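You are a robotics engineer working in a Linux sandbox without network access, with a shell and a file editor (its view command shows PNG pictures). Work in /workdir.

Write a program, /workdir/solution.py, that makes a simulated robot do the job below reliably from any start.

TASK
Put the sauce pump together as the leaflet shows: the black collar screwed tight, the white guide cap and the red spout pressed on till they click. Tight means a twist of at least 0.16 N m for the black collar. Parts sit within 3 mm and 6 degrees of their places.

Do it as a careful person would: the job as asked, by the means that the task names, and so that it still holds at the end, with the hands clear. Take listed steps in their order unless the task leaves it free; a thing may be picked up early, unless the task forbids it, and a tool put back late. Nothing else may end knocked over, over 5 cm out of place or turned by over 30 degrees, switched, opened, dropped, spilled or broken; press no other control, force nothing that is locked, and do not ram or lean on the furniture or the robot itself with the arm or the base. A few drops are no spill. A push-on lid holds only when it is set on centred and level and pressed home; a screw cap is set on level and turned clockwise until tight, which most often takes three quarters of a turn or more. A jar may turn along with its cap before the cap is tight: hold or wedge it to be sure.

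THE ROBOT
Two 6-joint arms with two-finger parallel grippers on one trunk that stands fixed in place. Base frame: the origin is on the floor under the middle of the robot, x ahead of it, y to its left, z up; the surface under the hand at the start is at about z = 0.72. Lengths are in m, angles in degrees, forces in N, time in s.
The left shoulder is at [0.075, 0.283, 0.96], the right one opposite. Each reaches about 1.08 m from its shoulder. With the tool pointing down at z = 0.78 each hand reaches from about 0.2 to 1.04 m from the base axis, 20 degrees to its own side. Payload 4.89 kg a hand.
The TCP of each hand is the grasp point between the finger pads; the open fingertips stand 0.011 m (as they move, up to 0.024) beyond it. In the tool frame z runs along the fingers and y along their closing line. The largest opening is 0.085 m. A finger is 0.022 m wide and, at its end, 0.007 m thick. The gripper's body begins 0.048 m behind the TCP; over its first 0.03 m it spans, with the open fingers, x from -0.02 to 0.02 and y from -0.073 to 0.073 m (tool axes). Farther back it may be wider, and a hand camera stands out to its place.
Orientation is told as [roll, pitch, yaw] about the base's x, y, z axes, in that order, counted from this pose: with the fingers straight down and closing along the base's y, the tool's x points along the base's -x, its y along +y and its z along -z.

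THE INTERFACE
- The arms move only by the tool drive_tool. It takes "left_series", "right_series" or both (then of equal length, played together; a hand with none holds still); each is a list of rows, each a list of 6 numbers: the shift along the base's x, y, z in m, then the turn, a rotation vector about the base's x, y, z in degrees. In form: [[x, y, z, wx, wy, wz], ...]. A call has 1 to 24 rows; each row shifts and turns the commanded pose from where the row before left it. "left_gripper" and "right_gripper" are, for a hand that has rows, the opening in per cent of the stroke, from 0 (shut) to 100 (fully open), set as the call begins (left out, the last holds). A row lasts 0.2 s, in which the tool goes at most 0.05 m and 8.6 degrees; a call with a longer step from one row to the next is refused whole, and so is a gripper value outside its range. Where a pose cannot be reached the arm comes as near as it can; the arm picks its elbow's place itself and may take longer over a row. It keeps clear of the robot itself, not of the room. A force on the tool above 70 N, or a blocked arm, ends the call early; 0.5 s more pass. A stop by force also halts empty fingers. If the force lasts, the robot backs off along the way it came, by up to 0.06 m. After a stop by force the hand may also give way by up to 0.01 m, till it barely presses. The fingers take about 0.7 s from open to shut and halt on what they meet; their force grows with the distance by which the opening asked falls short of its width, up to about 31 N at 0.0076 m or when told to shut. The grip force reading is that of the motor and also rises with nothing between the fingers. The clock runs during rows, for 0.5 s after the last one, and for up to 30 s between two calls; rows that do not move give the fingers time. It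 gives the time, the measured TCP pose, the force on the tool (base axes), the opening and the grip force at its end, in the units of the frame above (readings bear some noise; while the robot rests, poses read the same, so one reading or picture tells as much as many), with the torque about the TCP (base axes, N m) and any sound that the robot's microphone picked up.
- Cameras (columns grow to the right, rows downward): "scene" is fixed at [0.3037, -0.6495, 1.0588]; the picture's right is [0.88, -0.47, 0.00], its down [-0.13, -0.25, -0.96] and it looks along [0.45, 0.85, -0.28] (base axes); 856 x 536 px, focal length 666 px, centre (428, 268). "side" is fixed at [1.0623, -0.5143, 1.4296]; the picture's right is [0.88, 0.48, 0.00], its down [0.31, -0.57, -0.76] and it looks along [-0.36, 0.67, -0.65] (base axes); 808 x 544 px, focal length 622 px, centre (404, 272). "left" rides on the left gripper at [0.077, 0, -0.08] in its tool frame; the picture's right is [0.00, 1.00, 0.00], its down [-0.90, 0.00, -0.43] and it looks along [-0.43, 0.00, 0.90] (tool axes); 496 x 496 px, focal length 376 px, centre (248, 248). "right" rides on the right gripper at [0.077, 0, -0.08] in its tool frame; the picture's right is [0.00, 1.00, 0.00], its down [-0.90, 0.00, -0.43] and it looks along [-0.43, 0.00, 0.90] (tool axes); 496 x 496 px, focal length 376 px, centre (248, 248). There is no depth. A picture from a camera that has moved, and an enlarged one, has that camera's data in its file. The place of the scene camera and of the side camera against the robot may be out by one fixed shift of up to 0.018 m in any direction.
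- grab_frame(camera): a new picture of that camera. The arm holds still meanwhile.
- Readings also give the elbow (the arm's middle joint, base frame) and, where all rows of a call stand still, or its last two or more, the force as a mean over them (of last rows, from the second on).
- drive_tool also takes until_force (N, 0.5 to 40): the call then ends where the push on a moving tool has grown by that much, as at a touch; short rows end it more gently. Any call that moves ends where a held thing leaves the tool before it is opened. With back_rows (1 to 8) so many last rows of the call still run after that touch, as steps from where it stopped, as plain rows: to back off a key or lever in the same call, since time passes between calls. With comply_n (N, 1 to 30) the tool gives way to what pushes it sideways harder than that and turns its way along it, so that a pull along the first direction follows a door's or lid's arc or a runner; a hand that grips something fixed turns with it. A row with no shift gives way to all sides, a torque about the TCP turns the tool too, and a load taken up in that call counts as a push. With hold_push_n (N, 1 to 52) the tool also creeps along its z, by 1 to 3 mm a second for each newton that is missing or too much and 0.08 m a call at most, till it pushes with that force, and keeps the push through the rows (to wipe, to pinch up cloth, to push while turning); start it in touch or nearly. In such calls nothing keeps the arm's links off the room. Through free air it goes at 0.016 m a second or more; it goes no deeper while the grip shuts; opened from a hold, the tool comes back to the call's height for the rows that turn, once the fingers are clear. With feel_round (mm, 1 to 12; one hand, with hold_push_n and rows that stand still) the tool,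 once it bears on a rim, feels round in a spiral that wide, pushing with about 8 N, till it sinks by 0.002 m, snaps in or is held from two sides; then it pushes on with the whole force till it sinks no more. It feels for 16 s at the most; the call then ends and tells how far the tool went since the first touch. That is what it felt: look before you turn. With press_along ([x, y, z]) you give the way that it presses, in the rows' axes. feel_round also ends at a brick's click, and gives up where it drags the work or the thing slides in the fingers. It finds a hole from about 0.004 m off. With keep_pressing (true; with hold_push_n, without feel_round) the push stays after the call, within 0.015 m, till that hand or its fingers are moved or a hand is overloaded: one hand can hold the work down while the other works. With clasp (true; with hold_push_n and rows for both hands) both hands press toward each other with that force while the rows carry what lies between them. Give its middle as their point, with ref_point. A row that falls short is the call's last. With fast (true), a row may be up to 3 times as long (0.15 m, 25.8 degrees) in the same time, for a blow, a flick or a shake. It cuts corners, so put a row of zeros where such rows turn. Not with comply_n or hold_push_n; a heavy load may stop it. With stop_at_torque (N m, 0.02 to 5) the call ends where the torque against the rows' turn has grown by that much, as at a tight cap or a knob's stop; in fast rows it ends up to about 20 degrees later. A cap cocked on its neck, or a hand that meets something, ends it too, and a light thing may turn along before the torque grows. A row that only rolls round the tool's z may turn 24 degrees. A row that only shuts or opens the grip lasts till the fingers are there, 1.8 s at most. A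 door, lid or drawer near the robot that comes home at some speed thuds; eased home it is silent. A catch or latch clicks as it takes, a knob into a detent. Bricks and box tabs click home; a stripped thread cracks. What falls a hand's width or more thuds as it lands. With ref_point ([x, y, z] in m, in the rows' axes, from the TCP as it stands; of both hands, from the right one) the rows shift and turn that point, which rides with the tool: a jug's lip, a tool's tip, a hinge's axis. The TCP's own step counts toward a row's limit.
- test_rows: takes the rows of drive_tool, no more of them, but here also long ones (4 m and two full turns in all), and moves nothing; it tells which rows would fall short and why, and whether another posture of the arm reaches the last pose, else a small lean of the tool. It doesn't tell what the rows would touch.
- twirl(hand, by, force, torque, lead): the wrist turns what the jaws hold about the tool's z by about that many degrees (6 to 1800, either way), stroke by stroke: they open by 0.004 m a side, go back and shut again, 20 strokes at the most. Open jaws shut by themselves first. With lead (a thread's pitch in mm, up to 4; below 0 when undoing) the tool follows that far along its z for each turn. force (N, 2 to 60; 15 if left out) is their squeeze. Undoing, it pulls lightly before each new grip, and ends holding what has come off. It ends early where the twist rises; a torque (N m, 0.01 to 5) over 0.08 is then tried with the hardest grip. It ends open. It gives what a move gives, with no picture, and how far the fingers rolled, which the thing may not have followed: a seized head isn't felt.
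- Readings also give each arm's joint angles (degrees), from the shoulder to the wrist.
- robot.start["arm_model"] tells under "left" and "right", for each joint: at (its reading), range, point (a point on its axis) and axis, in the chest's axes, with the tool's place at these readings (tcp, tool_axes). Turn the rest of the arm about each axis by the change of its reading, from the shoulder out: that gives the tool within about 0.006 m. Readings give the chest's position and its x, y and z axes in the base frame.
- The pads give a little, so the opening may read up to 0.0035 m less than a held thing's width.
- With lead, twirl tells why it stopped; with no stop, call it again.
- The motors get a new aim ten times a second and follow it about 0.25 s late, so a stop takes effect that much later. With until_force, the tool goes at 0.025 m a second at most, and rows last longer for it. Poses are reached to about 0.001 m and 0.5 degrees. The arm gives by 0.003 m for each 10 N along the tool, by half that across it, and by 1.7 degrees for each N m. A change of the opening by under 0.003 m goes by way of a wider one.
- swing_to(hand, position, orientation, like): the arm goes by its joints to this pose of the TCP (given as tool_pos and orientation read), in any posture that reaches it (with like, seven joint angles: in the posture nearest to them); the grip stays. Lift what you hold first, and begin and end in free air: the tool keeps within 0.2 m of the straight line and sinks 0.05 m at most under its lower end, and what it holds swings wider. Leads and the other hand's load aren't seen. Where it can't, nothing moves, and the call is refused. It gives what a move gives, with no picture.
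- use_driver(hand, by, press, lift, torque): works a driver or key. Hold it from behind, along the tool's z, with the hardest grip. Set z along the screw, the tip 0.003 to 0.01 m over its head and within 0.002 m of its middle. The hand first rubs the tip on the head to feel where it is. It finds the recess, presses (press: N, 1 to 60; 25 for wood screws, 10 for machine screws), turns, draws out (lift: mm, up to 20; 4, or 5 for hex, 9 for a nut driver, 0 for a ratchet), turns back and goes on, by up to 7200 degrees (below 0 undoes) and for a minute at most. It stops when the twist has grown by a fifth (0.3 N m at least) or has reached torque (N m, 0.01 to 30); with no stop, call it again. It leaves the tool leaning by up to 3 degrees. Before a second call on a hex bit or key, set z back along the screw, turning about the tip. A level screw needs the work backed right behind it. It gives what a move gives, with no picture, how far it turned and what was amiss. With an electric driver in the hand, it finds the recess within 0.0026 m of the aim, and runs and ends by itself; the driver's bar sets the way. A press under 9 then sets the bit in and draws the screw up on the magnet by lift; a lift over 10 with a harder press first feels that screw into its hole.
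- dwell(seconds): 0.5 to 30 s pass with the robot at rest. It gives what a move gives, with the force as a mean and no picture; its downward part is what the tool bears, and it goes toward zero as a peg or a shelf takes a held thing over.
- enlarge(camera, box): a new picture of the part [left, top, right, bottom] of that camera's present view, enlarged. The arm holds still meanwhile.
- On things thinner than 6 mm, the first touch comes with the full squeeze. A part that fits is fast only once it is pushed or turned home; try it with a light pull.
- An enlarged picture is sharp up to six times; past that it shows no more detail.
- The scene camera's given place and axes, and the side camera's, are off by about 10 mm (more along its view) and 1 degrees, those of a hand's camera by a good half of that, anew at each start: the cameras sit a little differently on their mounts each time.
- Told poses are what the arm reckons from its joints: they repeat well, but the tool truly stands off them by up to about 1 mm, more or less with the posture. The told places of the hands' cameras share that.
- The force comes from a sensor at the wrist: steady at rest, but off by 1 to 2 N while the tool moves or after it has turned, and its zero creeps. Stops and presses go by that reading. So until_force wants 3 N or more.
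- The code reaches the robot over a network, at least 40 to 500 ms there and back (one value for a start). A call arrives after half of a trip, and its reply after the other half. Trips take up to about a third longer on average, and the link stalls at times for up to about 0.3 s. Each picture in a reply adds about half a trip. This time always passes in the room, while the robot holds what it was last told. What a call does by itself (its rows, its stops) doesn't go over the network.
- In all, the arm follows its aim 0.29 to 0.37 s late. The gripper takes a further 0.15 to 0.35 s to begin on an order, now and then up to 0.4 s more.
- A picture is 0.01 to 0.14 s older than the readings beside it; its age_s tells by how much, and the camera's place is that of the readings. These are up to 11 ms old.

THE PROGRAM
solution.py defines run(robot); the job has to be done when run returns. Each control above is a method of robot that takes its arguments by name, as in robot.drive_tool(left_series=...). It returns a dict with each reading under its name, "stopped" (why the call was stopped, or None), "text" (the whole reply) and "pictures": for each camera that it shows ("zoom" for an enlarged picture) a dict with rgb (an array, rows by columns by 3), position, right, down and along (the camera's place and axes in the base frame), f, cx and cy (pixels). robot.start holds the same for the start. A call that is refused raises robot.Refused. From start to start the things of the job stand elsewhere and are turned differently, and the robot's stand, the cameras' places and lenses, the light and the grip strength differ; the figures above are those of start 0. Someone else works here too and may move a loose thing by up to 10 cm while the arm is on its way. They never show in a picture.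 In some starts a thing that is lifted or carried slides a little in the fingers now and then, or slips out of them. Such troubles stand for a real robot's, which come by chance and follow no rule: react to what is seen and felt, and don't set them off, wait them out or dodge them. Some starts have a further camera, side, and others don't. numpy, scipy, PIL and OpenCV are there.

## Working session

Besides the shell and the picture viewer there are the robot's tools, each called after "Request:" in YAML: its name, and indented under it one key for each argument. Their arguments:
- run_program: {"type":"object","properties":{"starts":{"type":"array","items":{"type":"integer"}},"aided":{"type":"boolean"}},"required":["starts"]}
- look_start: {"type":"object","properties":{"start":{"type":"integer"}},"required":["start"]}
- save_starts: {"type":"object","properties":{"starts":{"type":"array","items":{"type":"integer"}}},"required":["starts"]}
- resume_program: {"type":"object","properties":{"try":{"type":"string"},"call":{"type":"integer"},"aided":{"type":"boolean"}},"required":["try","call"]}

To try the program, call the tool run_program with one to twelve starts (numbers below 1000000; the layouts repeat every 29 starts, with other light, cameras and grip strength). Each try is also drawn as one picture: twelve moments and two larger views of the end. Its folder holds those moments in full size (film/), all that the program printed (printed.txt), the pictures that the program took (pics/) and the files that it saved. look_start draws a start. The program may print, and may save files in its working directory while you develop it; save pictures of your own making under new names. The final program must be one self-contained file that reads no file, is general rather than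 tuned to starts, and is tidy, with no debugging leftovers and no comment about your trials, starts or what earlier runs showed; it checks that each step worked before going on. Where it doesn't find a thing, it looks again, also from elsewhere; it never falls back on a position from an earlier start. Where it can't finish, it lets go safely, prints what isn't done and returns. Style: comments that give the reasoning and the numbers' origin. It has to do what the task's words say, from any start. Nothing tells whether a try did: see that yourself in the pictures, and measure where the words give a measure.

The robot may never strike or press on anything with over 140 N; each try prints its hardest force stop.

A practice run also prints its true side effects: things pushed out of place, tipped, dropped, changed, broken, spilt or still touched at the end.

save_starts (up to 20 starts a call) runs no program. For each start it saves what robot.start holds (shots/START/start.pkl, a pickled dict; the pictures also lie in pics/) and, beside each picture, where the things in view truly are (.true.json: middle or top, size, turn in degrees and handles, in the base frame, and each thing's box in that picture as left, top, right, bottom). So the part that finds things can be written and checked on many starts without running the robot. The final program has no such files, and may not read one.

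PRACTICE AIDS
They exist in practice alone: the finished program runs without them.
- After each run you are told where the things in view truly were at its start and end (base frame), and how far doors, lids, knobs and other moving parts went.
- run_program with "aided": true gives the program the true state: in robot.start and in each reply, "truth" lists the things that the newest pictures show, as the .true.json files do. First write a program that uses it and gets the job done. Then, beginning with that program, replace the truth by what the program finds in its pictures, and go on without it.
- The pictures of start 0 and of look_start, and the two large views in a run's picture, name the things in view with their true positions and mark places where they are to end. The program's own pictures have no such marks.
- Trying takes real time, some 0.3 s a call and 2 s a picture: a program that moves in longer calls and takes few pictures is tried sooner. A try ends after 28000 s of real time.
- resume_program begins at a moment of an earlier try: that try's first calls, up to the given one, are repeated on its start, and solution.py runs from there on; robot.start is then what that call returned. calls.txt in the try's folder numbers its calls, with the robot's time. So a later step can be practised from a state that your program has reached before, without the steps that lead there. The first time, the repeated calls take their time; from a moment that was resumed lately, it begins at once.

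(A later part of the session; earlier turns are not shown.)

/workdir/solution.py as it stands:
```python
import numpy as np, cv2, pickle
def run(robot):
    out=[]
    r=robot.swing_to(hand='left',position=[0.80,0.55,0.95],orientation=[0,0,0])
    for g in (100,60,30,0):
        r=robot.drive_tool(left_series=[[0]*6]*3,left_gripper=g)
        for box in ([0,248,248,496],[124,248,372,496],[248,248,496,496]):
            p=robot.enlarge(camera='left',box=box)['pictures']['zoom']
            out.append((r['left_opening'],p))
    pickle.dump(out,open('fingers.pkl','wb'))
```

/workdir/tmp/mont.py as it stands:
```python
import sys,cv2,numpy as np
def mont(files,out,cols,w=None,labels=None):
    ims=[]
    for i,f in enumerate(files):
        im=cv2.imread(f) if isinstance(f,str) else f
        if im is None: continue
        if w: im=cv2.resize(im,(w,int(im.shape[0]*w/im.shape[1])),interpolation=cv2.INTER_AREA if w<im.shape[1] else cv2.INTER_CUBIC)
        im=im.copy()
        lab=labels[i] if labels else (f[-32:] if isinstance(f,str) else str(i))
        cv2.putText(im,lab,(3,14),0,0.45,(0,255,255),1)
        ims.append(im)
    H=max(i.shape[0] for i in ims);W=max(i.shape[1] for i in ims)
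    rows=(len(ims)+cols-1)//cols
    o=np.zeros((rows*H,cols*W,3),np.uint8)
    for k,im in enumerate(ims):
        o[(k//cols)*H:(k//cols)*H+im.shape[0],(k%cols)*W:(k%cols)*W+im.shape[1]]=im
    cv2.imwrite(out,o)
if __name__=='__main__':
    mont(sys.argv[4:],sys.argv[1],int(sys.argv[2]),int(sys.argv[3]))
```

View /workdir/tmp/m1.png

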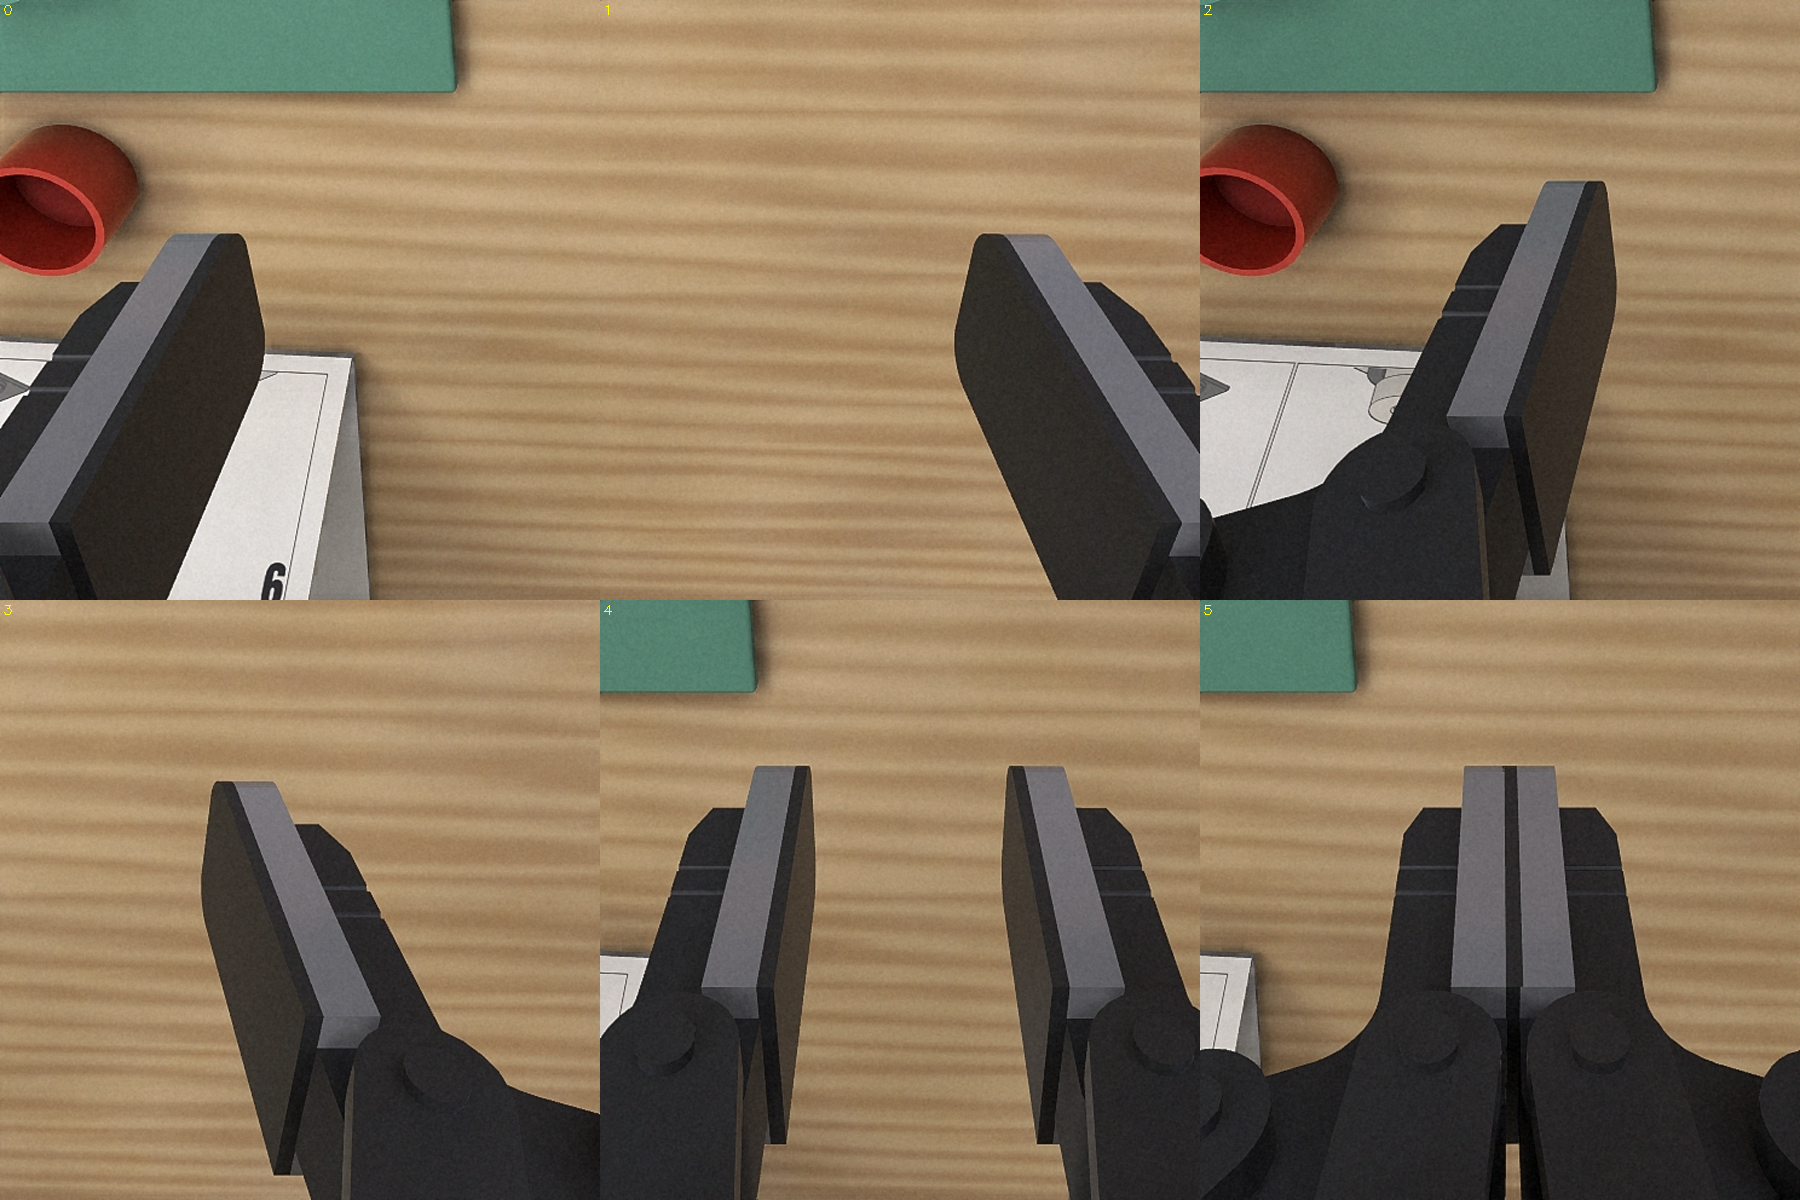

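```bash
cd /workdir; cat > src/a_base.py <<'E'
import cv2
import numpy as np
from scipy import ndimage
from scipy.spatial.transform import Rotation

UP = np.array([0.0, 0.0, 1.0])
TOOL_DOWN = np.diag([-1.0, 1.0, -1.0])      # the tool's axes at orientation [0, 0, 0]


# ---------------------------------------------------------------- geometry

def unit(v):
    v = np.asarray(v, float)
    return v / np.maximum(np.linalg.norm(v, axis=-1, keepdims=True), 1e-12)


def turn(axis, degrees):
    return Rotation.from_rotvec(unit(axis) * np.radians(degrees)).as_matrix()


def heading(degrees):
    return np.array([np.cos(np.radians(degrees)), np.sin(np.radians(degrees)), 0.0])


def bearing(v):
    return float(np.degrees(np.arctan2(v[1], v[0])))


def angle_between(a, b):
    return float(np.degrees(np.arccos(np.clip(unit(a) @ unit(b), -1, 1))))


def wrap(degrees, period=360.0):
    return (degrees + period / 2) % period - period / 2


def align(a, b):
    """The least rotation that takes direction a to direction b."""
    axis = np.cross(a, b)
    if np.linalg.norm(axis) < 1e-9:
        axis = np.cross(a, [1.0, 0.01, 0.0])
    return turn(axis, angle_between(a, b))


def frame(rotation=np.eye(3), origin=(0, 0, 0)):
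    pose = np.eye(4)
    pose[:3, :3], pose[:3, 3] = rotation, origin
    return pose


def inverse(pose):
    return frame(pose[:3, :3].T, -pose[:3, :3].T @ pose[:3, 3])


def apply(pose, points):
    return np.asarray(points, float) @ pose[:3, :3].T + pose[:3, 3]


def shifted(pose, shift):
    return frame(pose[:3, :3], pose[:3, 3] + shift)


def nudged(pose, step):
    """The pose shifted by step[:3] and turned by step[3:] (radians), both in its own axes."""
    return pose @ frame(Rotation.from_rotvec(step[3:]).as_matrix(), step[:3])


def difference(a, b):
    """The row (shift, rotation vector in degrees) that leads from pose a to pose b."""
    spin = Rotation.from_matrix(b[:3, :3] @ a[:3, :3].T).as_rotvec(degrees=True)
    return np.r_[b[:3, 3] - a[:3, 3], spin]


# ---------------------------------------------------------------- the arms

class Kinematics:
    """Forward and inverse kinematics of one arm, from robot.start["arm_model"]."""

    JOINTS = [0, 1, 3, 4, 5, 6]             # the third of the seven readings is a dummy

    def __init__(self, start, hand):
        model = start["arm_model"][hand]
        chest = frame(np.array(start["chest axes"]).T, start["chest position"])
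        self.home = np.array(model["at"])[self.JOINTS]
        self.range = np.array(model["range"])[self.JOINTS]
        self.points = apply(chest, model["point"])[self.JOINTS]
        self.axes = unit(np.array(model["axis"]) @ chest[:3, :3].T)[self.JOINTS]
        self.tool = chest @ frame(Rotation.from_matrix(np.array(model["tool_axes"]).T).as_matrix(),
                                  model["tcp"])
        p, a = self.points, self.axes
        self.base = p[0]
        wrist = p[5] + a[5] * ((p[4] - p[5]) @ a[5])        # where the last two axes cross
        self.hand_length = np.linalg.norm(wrist - self.tool[:3, 3])
        self.wrist_length = (wrist - p[4]) @ a[4]
        self.offset = (wrist - self.base) @ a[1]
        self.links = [self._in_plane(p[2] - p[1], a[1]), self._in_plane(p[3] - p[2], a[1])]

    @staticmethod
    def _in_plane(v, normal):
        return v - normal * (v @ normal)

    @staticmethod
    def _angle(a, b, axis):
        """Signed angles in degrees from a to b about axis (all broadcast)."""
        along = np.sum(a * axis, -1) * np.sum(b * axis, -1)
        return np.degrees(np.arctan2(np.sum(np.cross(a, b) * axis, -1), np.sum(a * b, -1) - along))

    def link_poses(self, q):
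        """How each link has moved from the start, for joint sets q (n by 6): n by 6 by 4 by 4."""
        q = np.atleast_2d(q)
        moved, out = np.tile(np.eye(4), (len(q), 1, 1)), []
        for j in range(6):
            step = np.tile(np.eye(4), (len(q), 1, 1))
            step[:, :3, :3] = Rotation.from_rotvec(
                np.radians(q[:, j] - self.home[j])[:, None] * self.axes[j]).as_matrix()
            step[:, :3, 3] = self.points[j] - step[:, :3, :3] @ self.points[j]
            moved = moved @ step
            out.append(moved)
        return np.stack(out, 1)

    def forward(self, q):
        return self.link_poses(q)[:, 5] @ self.tool

    def solve(self, poses):
        """Joints (n by 6, NaN where out of reach) for tool poses, in the start's kind of posture."""
        poses = np.asarray(poses).reshape(-1, 4, 4)
        a, z = self.axes, poses[:, :3, 2]
        wrist = poses[:, :3, 3] - self.hand_length * z
        reach = wrist - self.base
        with np.errstate(invalid="ignore"):
            azimuth = (np.arctan2(reach[:, 1], reach[:, 0])
                       - np.arcsin(self.offset / np.hypot(reach[:, 0], reach[:, 1])))
            out = np.stack([np.cos(azimuth), np.sin(azimuth), 0 * azimuth], 1)
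            side = np.cross(UP, out)
            axis5 = unit(np.cross(z, side)) * np.sign(np.cross(self.tool[:3, 2], a[1]) @ a[4])
            span = wrist - self.wrist_length * axis5 - self.base
            r, h = np.sum(span * out, 1), span[:, 2]
            upper, fore = (np.linalg.norm(link) for link in self.links)
            bend = np.arccos((r * r + h * h - upper ** 2 - fore ** 2) / (2 * upper * fore))
            lean = np.arctan2(r, h) - np.arctan2(fore * np.sin(bend), upper + fore * np.cos(bend))
        change = np.zeros((len(poses), 6))
        change[:, 0] = self._angle(a[1], side, a[0])
        change[:, 1] = np.degrees(lean) - self._angle(UP, self.links[0], a[1])
        change[:, 2] = np.degrees(bend) - self._angle(self.links[0], self.links[1], a[1])
        pitch = self._angle(UP, axis5, side) - self._angle(UP, a[4], a[1])
        change[:, 3] = (pitch - change[:, 1] - change[:, 2]) * np.sign(a[3] @ a[1])
        change[:, 4] = self._angle(side, z, axis5) - self._angle(a[1], self.tool[:3, 2], a[4])
        change[:, 5] = ((self._angle(axis5, poses[:, :3, 0], z) - self._angle(a[4], self.tool[:3, 0], self.tool[:3, 2]))
                        * np.sign(a[5] @ self.tool[:3, 2]))
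        middle = self.range.mean(1)
        return middle + wrap(self.home + change - middle)

    def margin(self, q):
        """Degrees left to the nearest joint limit or singular posture; negative if there are none."""
        q = np.atleast_2d(q)
        room = np.minimum(q - self.range[:, 0], self.range[:, 1] - q).min(1)
        # The arm is singular with the elbow straight and with the fifth joint at 0 or 180 degrees.
        room = np.minimum(room, np.minimum(q[:, 2] - 8, np.minimum(q[:, 4], 180 - q[:, 4]) - 15))
        return np.nan_to_num(room, nan=-1.0)


# ---------------------------------------------------------------- pictures

# The hand cameras' nominal place in the tool frame: columns are right, down and along.
MOUNT = frame(np.array([[0, 1, 0], [-0.9026, 0, -0.4305], [-0.4305, 0, 0.9026]]).T, [0.077, 0, -0.08])
E
cat > tmp/tk.py <<'E'
exec(open('src/a_base.py').read())
import pickle
np.set_printoptions(precision=4,suppress=True)
d=pickle.load(open('shots/3/start.pkl','rb'))
for h in('left','right'):
    k=Kinematics(d,h)
    print(k.hand_length,k.wrist_length,k.offset,[np.linalg.norm(l) for l in k.links])
    q=k.home+np.random.uniform(-1,1,(200,6))*[60,30,30,60,60,150]
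    T=k.forward(q); s=k.solve(T)
    print(np.nanmax(abs(s-q),0),np.nanmedian(abs(s-q),0))
k=Kinematics(d,'left')
print(k.solve(frame(Rotation.from_euler('xyz',[0.2,-35,.1],degrees=True).as_matrix()@TOOL_DOWN,[.7999,.1501,1.08])),'vs 12.5, 26.5, 81.1, 141.9, 97.4, 10.4')
E
python3 tmp/tk.py
```

```text
0.24202545877162915 0.09998778993687285 -0.13399663870611933 [np.float64(0.4249258776627518), np.float64(0.3920387863376983)]
[0.0157 0.0215 0.0389 0.0174 0.0152 0.012 ] [0.0035 0.0042 0.0071 0.0034 0.0014 0.0034]
0.24209080354763662 -0.10000922791054169 0.13404274085847503 [np.float64(0.42498028911624247), np.float64(0.3919538109714361)]
[0.0109 0.0079 0.0119 0.0105 0.0107 0.0094] [0.0032 0.0036 0.0044 0.0018 0.0014 0.0029]
[[ 12.5484  26.4539  81.12   141.8781  97.4074  10.4179]] vs 12.5, 26.5, 81.1, 141.9, 97.4, 10.4
```

```bash
cd /workdir; cat > tmp/cov.py <<'E'
exec(open('src/a_base.py').read())
import pickle
np.set_printoptions(precision=2,suppress=True)
d=pickle.load(open('shots/3/start.pkl','rb'))
K={h:Kinematics(d,h) for h in('left','right')}
def hand_pose(kin,position,lean,roll):
    az=bearing(np.array(position)-kin.base)
    return frame(turn(UP,az)@turn([0,1,0],-lean)@turn(UP,roll)@TOOL_DOWN,position)
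S={'left':[((0.52,0.36,1.12),-10,35),((0.66,0.16,1.10),0,15),((0.80,0.42,1.10),-5,0),((0.94,0.46,1.08),35,-150),((0.92,0.16,1.08),35,150)],
   'right':[((0.40,0.0,1.12),-15,-40),((0.50,-0.22,1.10),-10,-25),((0.78,-0.18,1.10),0,-15),((0.70,-0.08,1.10),15,150),((0.90,-0.25,1.08),30,-150)]}
X,Y=np.meshgrid(np.arange(.25,1.2,.05),np.arange(.7,-.45,-.05),indexing='ij')
P=np.stack([X,Y,0*X+.73],-1);cnt=0
for h in S:
    for s in S[h]:
        T=hand_pose(K[h],*s);q=K[h].solve(T);print(h,q,K[h].margin(q))
        c=apply(inverse(T@MOUNT),P);u=248+376*c[...,0]/c[...,2];v=248+376*c[...,1]/c[...,2]
        cnt=cnt+((u>8)&(u<488)&(v>8)&(v<488)&((v<305)|(abs(u-248)<120)))
print('     '+''.join('%3d'%round(y*100) for y in Y[0]))
for i in range(len(X))[::-1]: print('%.2f '%X[i,0]+''.join('%3d'%c for c in cnt[i]))
E
python3 tmp/cov.py
```

```text
left [[-7.92 -0.35 91.75 81.76 92.64 19.87]] [72.25]
left [[11.61 20.44 71.9  92.33 90.    3.18]] [63.9]
left [[-10.13  37.97  43.98  77.03  90.88 -10.1 ]] [35.98]
left [[ -13.     38.12   62.55  135.22   84.05 -158.55]] [16.45]
left [[  6.67  40.85  57.91 133.34  84.19 141.65]] [33.35]
right [[38.16 13.5  75.61 74.48 93.3  27.59]] [67.61]
right [[ 9.66  2.49 91.77 84.6  92.54 10.44]] [72.23]
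right [[ 8.26 37.3  46.22 83.53 90.    4.83]] [38.22]
right [[  16.3    22.42   74.05  111.19   87.   -161.29]] [13.71]
right [[  0.94  36.01  63.28 128.89  84.78 140.89]] [34.11]
      70 65 60 55 50 45 40 35 30 25 20 15 10  5  0 -5-10-15-20-25-30-35-40
1.15   1  1  2  2  2  2  3  3  3  4  3  3  3  2  3  4  4  2  2  2  2  1  1
1.10   1  1  1  2  2  2  2  3  3  4  3  2  2  2  4  4  4  3  2  2  2  1  1
1.05   1  1  1  2  2  2  3  3  3  4  2  2  2  3  4  4  3  3  2  2  2  1  1
1.00   0  1  1  2  2  4  3  3  3  3  3  2  2  3  4  4  3  2  2  2  2  2  2
0.95   1  1  3  3  3  4  3  3  3  4  4  4  4  3  4  4  3  3  3  3  3  3  3
0.90   2  2  3  3  2  5  5  4  4  5  5  5  4  4  4  4  5  5  4  4  3  3  3
0.85   2  2  2  2  2  4  5  4  4  5  5  4  3  5  4  4  6  5  4  4  3  3  3
0.80   2  2  2  2  2  2  4  3  4  4  3  4  4  4  4  4  5  6  3  3  4  3  3
0.75   1  2  2  2  2  2  3  3  2  4  4  4  3  4  4  4  5  5  3  3  3  3  3
0.70   1  2  2  2  2  2  3  3  3  4  4  3  3  4  4  4  5  5  3  3  3  3  2
0.65   0  2  2  2  2  2  3  3  4  4  4  4  3  4  4  4  5  4  4  2  2  1  2
0.60   0  0  1  1  1  1  2  2  3  3  3  3  3  4  4  4  4  3  3  3  3  2  2
0.55   0  1  1  1  1  1  1  1  2  2  2  2  3  3  4  4  3  3  2  2  2  2  2
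0.50   1  1  1  1  1  1  1  1  1  1  1  2  3  2  3  4  3  3  2  2  2  2  2
0.45   1  1  1  1  1  1  1  1  1  2  2  2  3  2  3  3  3  3  2  2  2  2  2
0.40   1  1  1  1  1  1  1  1  1  1  2  2  2  2  3  3  3  3  2  2  2  2  2
0.35   0  1  1  1  1  1  1  1  1  0  1  2  2  2  3  3  3  3  2  2  2  2  2
0.30   0  0  1  1  1  1  1  0  0  0  0  2  2  2  2  2  2  1  1  1  1  1  2
0.25   0  0  1  1  1  1  0  0  0  0  0  1  1  1  1  1  1  1  1  1  1  1  1
```

```bash
cd /workdir; df -h . | tail -1; cat > tmp/collect.py <<'E'

import pickle
def hand_pose(kin,position,lean,roll):
    az=bearing(np.array(position)-kin.base)
    return frame(turn(UP,az)@turn([0,1,0],-lean)@turn(UP,roll)@TOOL_DOWN,position)
S={'left':[((0.52,0.36,1.12),-10,35),((0.66,0.16,1.10),0,15),((0.80,0.42,1.10),-5,0),((0.94,0.46,1.08),35,-150),((0.92,0.16,1.08),35,150)],
   'right':[((0.40,0.0,1.12),-15,-40),((0.50,-0.22,1.10),-10,-25),((0.78,-0.18,1.10),0,-15),((0.70,-0.08,1.10),15,150),((0.90,-0.25,1.08),30,-150)]}
def run(robot):
    K={h:Kinematics(robot.start,h) for h in('left','right')}
    truth={t['name']:t for t in robot.start['truth']}
    out=[];seen={}
    def keep(h,kind,r,p):
        for t in p.get('truth',[]): truth.setdefault(t['name'],t)
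        pic=dict(list(p['pictures'].values())[0])
        pic['rgb']=cv2.imencode('.png',pic['rgb'])[1]
        out.append(dict(hand=h,kind=kind,pic=pic,pos=r[h+'_tool_pos'],ori=r[h+'_orientation'],opening=r[h+'_opening'],q=r[h+'_joint angles']))
        return pic
    for i in range(5):
        for h in S:
            T=hand_pose(K[h],*S[h][i]);q=K[h].solve(T)[0]
            try:
                robot.swing_to(hand=h,position=T[:3,3].tolist(),orientation=Rotation.from_matrix(T[:3,:3]@TOOL_DOWN).as_euler('xyz',degrees=True).tolist(),like=[float(x) for x in np.insert(q,2,0)])
            except robot.Refused as e: print(h,i,e)
        r=robot.dwell(seconds=0.5)
        for h in S:
            pic=keep(h,'survey',r,robot.grab_frame(camera=h))
            for n,t in truth.items():
                if 'size' not in t or 'board' in n or n=='leaflet' or seen.get((n,h),0)>=2: continue
                c=np.array([pic['right'],pic['down'],pic['along']])@(np.array(t['centre'])-pic['position'])
                u,v=248+376*c[:2]/c[2]; w=max(42,376*(max(t['size'])*0.6+0.025)/c[2])
                m=376*max(t['size'])*0.5/c[2]+8
                if m<u<496-m and m<v<496-m and (v<315-m or abs(u-248)<135-m):
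                    u,v=np.clip([u,v],w,496-w)
                    keep(h,n,r,robot.enlarge(camera=h,box=[int(u-w),int(v-w),int(u-w)+int(2*w),int(v-w)+int(2*w)]))
                    seen[n,h]=seen.get((n,h),0)+1
        if i==2:
            for g,boxes in ((100,([0,248,248,496],[248,248,496,496])),(30,([124,248,372,496],))):
                if g<100: r=robot.drive_tool(left_series=[[0]*6]*4,right_series=[[0]*6]*4,left_gripper=g,right_gripper=g)
                for h in S:
                    for b in boxes: keep(h,'fingers',r,robot.enlarge(camera=h,box=b))
            robot.drive_tool(left_series=[[0]*6]*2,right_series=[[0]*6]*2,left_gripper=100,right_gripper=100)
    pickle.dump(dict(views=out,truth=truth),open('data.pkl','wb'))
E
cat src/a_base.py tmp/collect.py > solution.py
```

```text
/dev/vda        252G  1.6G   80G   2% /
```

Request:
run_program:
  starts: [0,14]
  aided: true

```text
start 0: the program ran to its end; ended at 48 s after 56 calls; force stops 0; side effects: none; picture: runs/006_start0/film.png
truly, at the start (base frame, m): sauce pot middle [0.823, 0.162, 0.772], turned 72.0 degrees; square pot lid middle [0.715, 0.45, 0.742], turned 178.0 degrees; pump barrel middle [0.666, 0.342, 0.791], turned -65.0 degrees; drip cup middle [0.943, 0.337, 0.735], turned -97.0 degrees; valve ball middle [0.9, -0.055, 0.736], turned 73.0 degrees; return spring middle [0.766, -0.128, 0.77], turned -16.0 degrees; blue piston middle [0.724, -0.146, 0.769], turned -87.0 degrees; yellow portion ring middle [0.962, -0.039, 0.727], turned 85.0 degrees; black collar middle [0.888, -0.157, 0.737], turned 59.0 degrees; white guide cap middle [0.718, -0.063, 0.734], turned 100.0 degrees; red spout middle [0.667, -0.247, 0.733], turned -50.0 degrees; pump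 parts board middle [0.75, -0.085, 0.734], turned -90.0 degrees; pot lid board middle [0.75, 0.395, 0.736], turned -90.0 degrees; sauce board middle [0.755, -0.19, 0.614], turned -90.0 degrees
truly, at the end (base frame, m): sauce pot middle [0.823, 0.162, 0.772], turned 72.0 degrees; square pot lid middle [0.715, 0.45, 0.742], turned 178.0 degrees; pump barrel middle [0.666, 0.342, 0.791], turned -65.0 degrees; drip cup middle [0.943, 0.337, 0.735], turned -97.0 degrees; valve ball middle [0.9, -0.055, 0.736], turned 73.0 degrees; return spring middle [0.766, -0.128, 0.77], turned -16.0 degrees; blue piston middle [0.724, -0.146, 0.769], turned -87.0 degrees; yellow portion ring middle [0.962, -0.039, 0.727], turned 85.0 degrees; black collar middle [0.888, -0.157, 0.737], turned 59.0 degrees; white guide cap middle [0.718, -0.063, 0.734], turned 100.0 degrees; red spout middle [0.667, -0.247, 0.733], turned -50.0 degrees; leaflet middle [1.12, 0.223, 0.853], turned -94.0 degrees; pump parts board middle [0.75, -0.085, 0.734], turned -90.0 degrees

start 14: the program ran to its end; ended at 57 s after 54 calls; force stops 0; side effects: none; picture: runs/006_start14/film.png
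truly, at the start (base frame, m): sauce pot middle [0.787, 0.083, 0.772], turned 67.0 degrees; square pot lid middle [0.891, 0.445, 0.742], turned -44.0 degrees; pump barrel middle [0.618, 0.155, 0.783], turned 166.0 degrees; drip cup middle [0.968, 0.293, 0.743], turned -134.0 degrees; valve ball middle [0.41, 0.054, 0.736], turned -77.0 degrees; return spring middle [0.439, -0.153, 0.731], turned 137.0 degrees; blue piston middle [0.741, -0.003, 0.733], turned -65.0 degrees; yellow portion ring middle [0.554, -0.189, 0.735], turned -134.0 degrees; black collar middle [0.38, -0.032, 0.735], turned -42.0 degrees; white guide cap middle [0.734, -0.084, 0.726], turned 57.0 degrees; red spout middle [0.529, 0.023, 0.741], turned 95.0 degrees; pump parts board middle [0.541, -0.025, 0.734], turned -135.0 degrees; pot lid board middle [0.925, 0.331, 0.736], turned -129.0 degrees
truly, at the end (base frame, m): sauce pot middle [0.787, 0.083, 0.772], turned 67.0 degrees; square pot lid middle [0.891, 0.445, 0.742], turned -44.0 degrees; pump barrel middle [0.618, 0.155, 0.783], turned 166.0 degrees; drip cup middle [0.968, 0.293, 0.743], turned -134.0 degrees; valve ball middle [0.41, 0.054, 0.736], turned -77.0 degrees; return spring middle [0.439, -0.153, 0.731], turned 137.0 degrees; blue piston middle [0.741, -0.003, 0.733], turned -65.0 degrees; yellow portion ring middle [0.554, -0.189, 0.735], turned -134.0 degrees; black collar middle [0.38, -0.032, 0.735], turned -42.0 degrees; white guide cap middle [0.734, -0.084, 0.726], turned 57.0 degrees; red spout middle [0.529, 0.023, 0.741], turned 95.0 degrees; leaflet middle [0.972, -0.116, 0.853], turned -137.0 degrees; pot lid board middle [0.925, 0.331, 0.736], turned -129.0 degrees
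```

```bash
cd /workdir; ls runs; du -sh runs/*; grep -v enlarge runs/006_start0/calls.txt | tr '\n' ';'; ls -la --time-style=full-iso runs/00[67]*/{data.pkl,solution.py}
```

```text
002_start0
003_start0
004_start0
005_start0
006_start0
006_start14
11M	runs/002_start0
16M	runs/003_start0
7.2M	runs/004_start0
20M	runs/005_start0
33M	runs/006_start0
33M	runs/006_start14
1 1.5 s swing_to;2 3.1 s swing_to;3 4.2 s dwell;4 4.3 s grab_frame;6 4.6 s grab_frame;9 6.2 s swing_to;10 8.5 s swing_to;11 9.6 s dwell;12 9.7 s grab_frame;17 10.4 s grab_frame;22 12.6 s swing_to;23 15.2 s swing_to;24 16.3 s dwell;25 16.4 s grab_frame;28 16.8 s grab_frame;38 20.5 s drive_tool;41 22.6 s drive_tool;42 26.4 s swing_to;43 30.5 s swing_to;44 31.6 s dwell;45 31.7 s grab_frame;47 32.0 s grab_frame;50 39.1 s swing_to;51 45.8 s swing_to;52 46.9 s dwell;53 47.0 s grab_frame;55 47.4 s grab_frame;-rw-r--r-- 1 agent agent 13201875 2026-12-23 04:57:55.495338009 +0000 runs/006_start0/data.pkl
-rw-r--r-- 1 agent agent     9585 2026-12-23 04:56:49.577495515 +0000 runs/006_start0/solution.py
-rw-r--r-- 1 agent agent 13270761 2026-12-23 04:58:01.891338009 +0000 runs/006_start14/data.pkl
-rw-r--r-- 1 agent agent     9585 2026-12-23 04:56:48.387338009 +0000 runs/006_start14/solution.py
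```

```bash
cd /workdir; cp runs/006_start0/data.pkl data/s0.pkl; cp runs/006_start14/data.pkl data/s14.pkl; python3 - <<'E'
import pickle,sys,cv2;sys.path.insert(0,'tmp')
from mont import mont
D=pickle.load(open('data/s14.pkl','rb'))['views']
dec=lambda v:cv2.imdecode(v['pic']['rgb'],1)[...,::-1]
mont([dec(v) for v in D if v['kind']=='survey'],'tmp/m1.png',5,400)
D=pickle.load(open('data/s0.pkl','rb'))['views']
Z=sorted([v for v in D if v['kind'] not in('survey','fingers')],key=lambda v:v['kind'])
mont([dec(v) for v in Z],'tmp/m2.png',7,285,[v['kind']+' %d'%v['pic']['f'] for v in Z])
E
```

```text
(no output)
```

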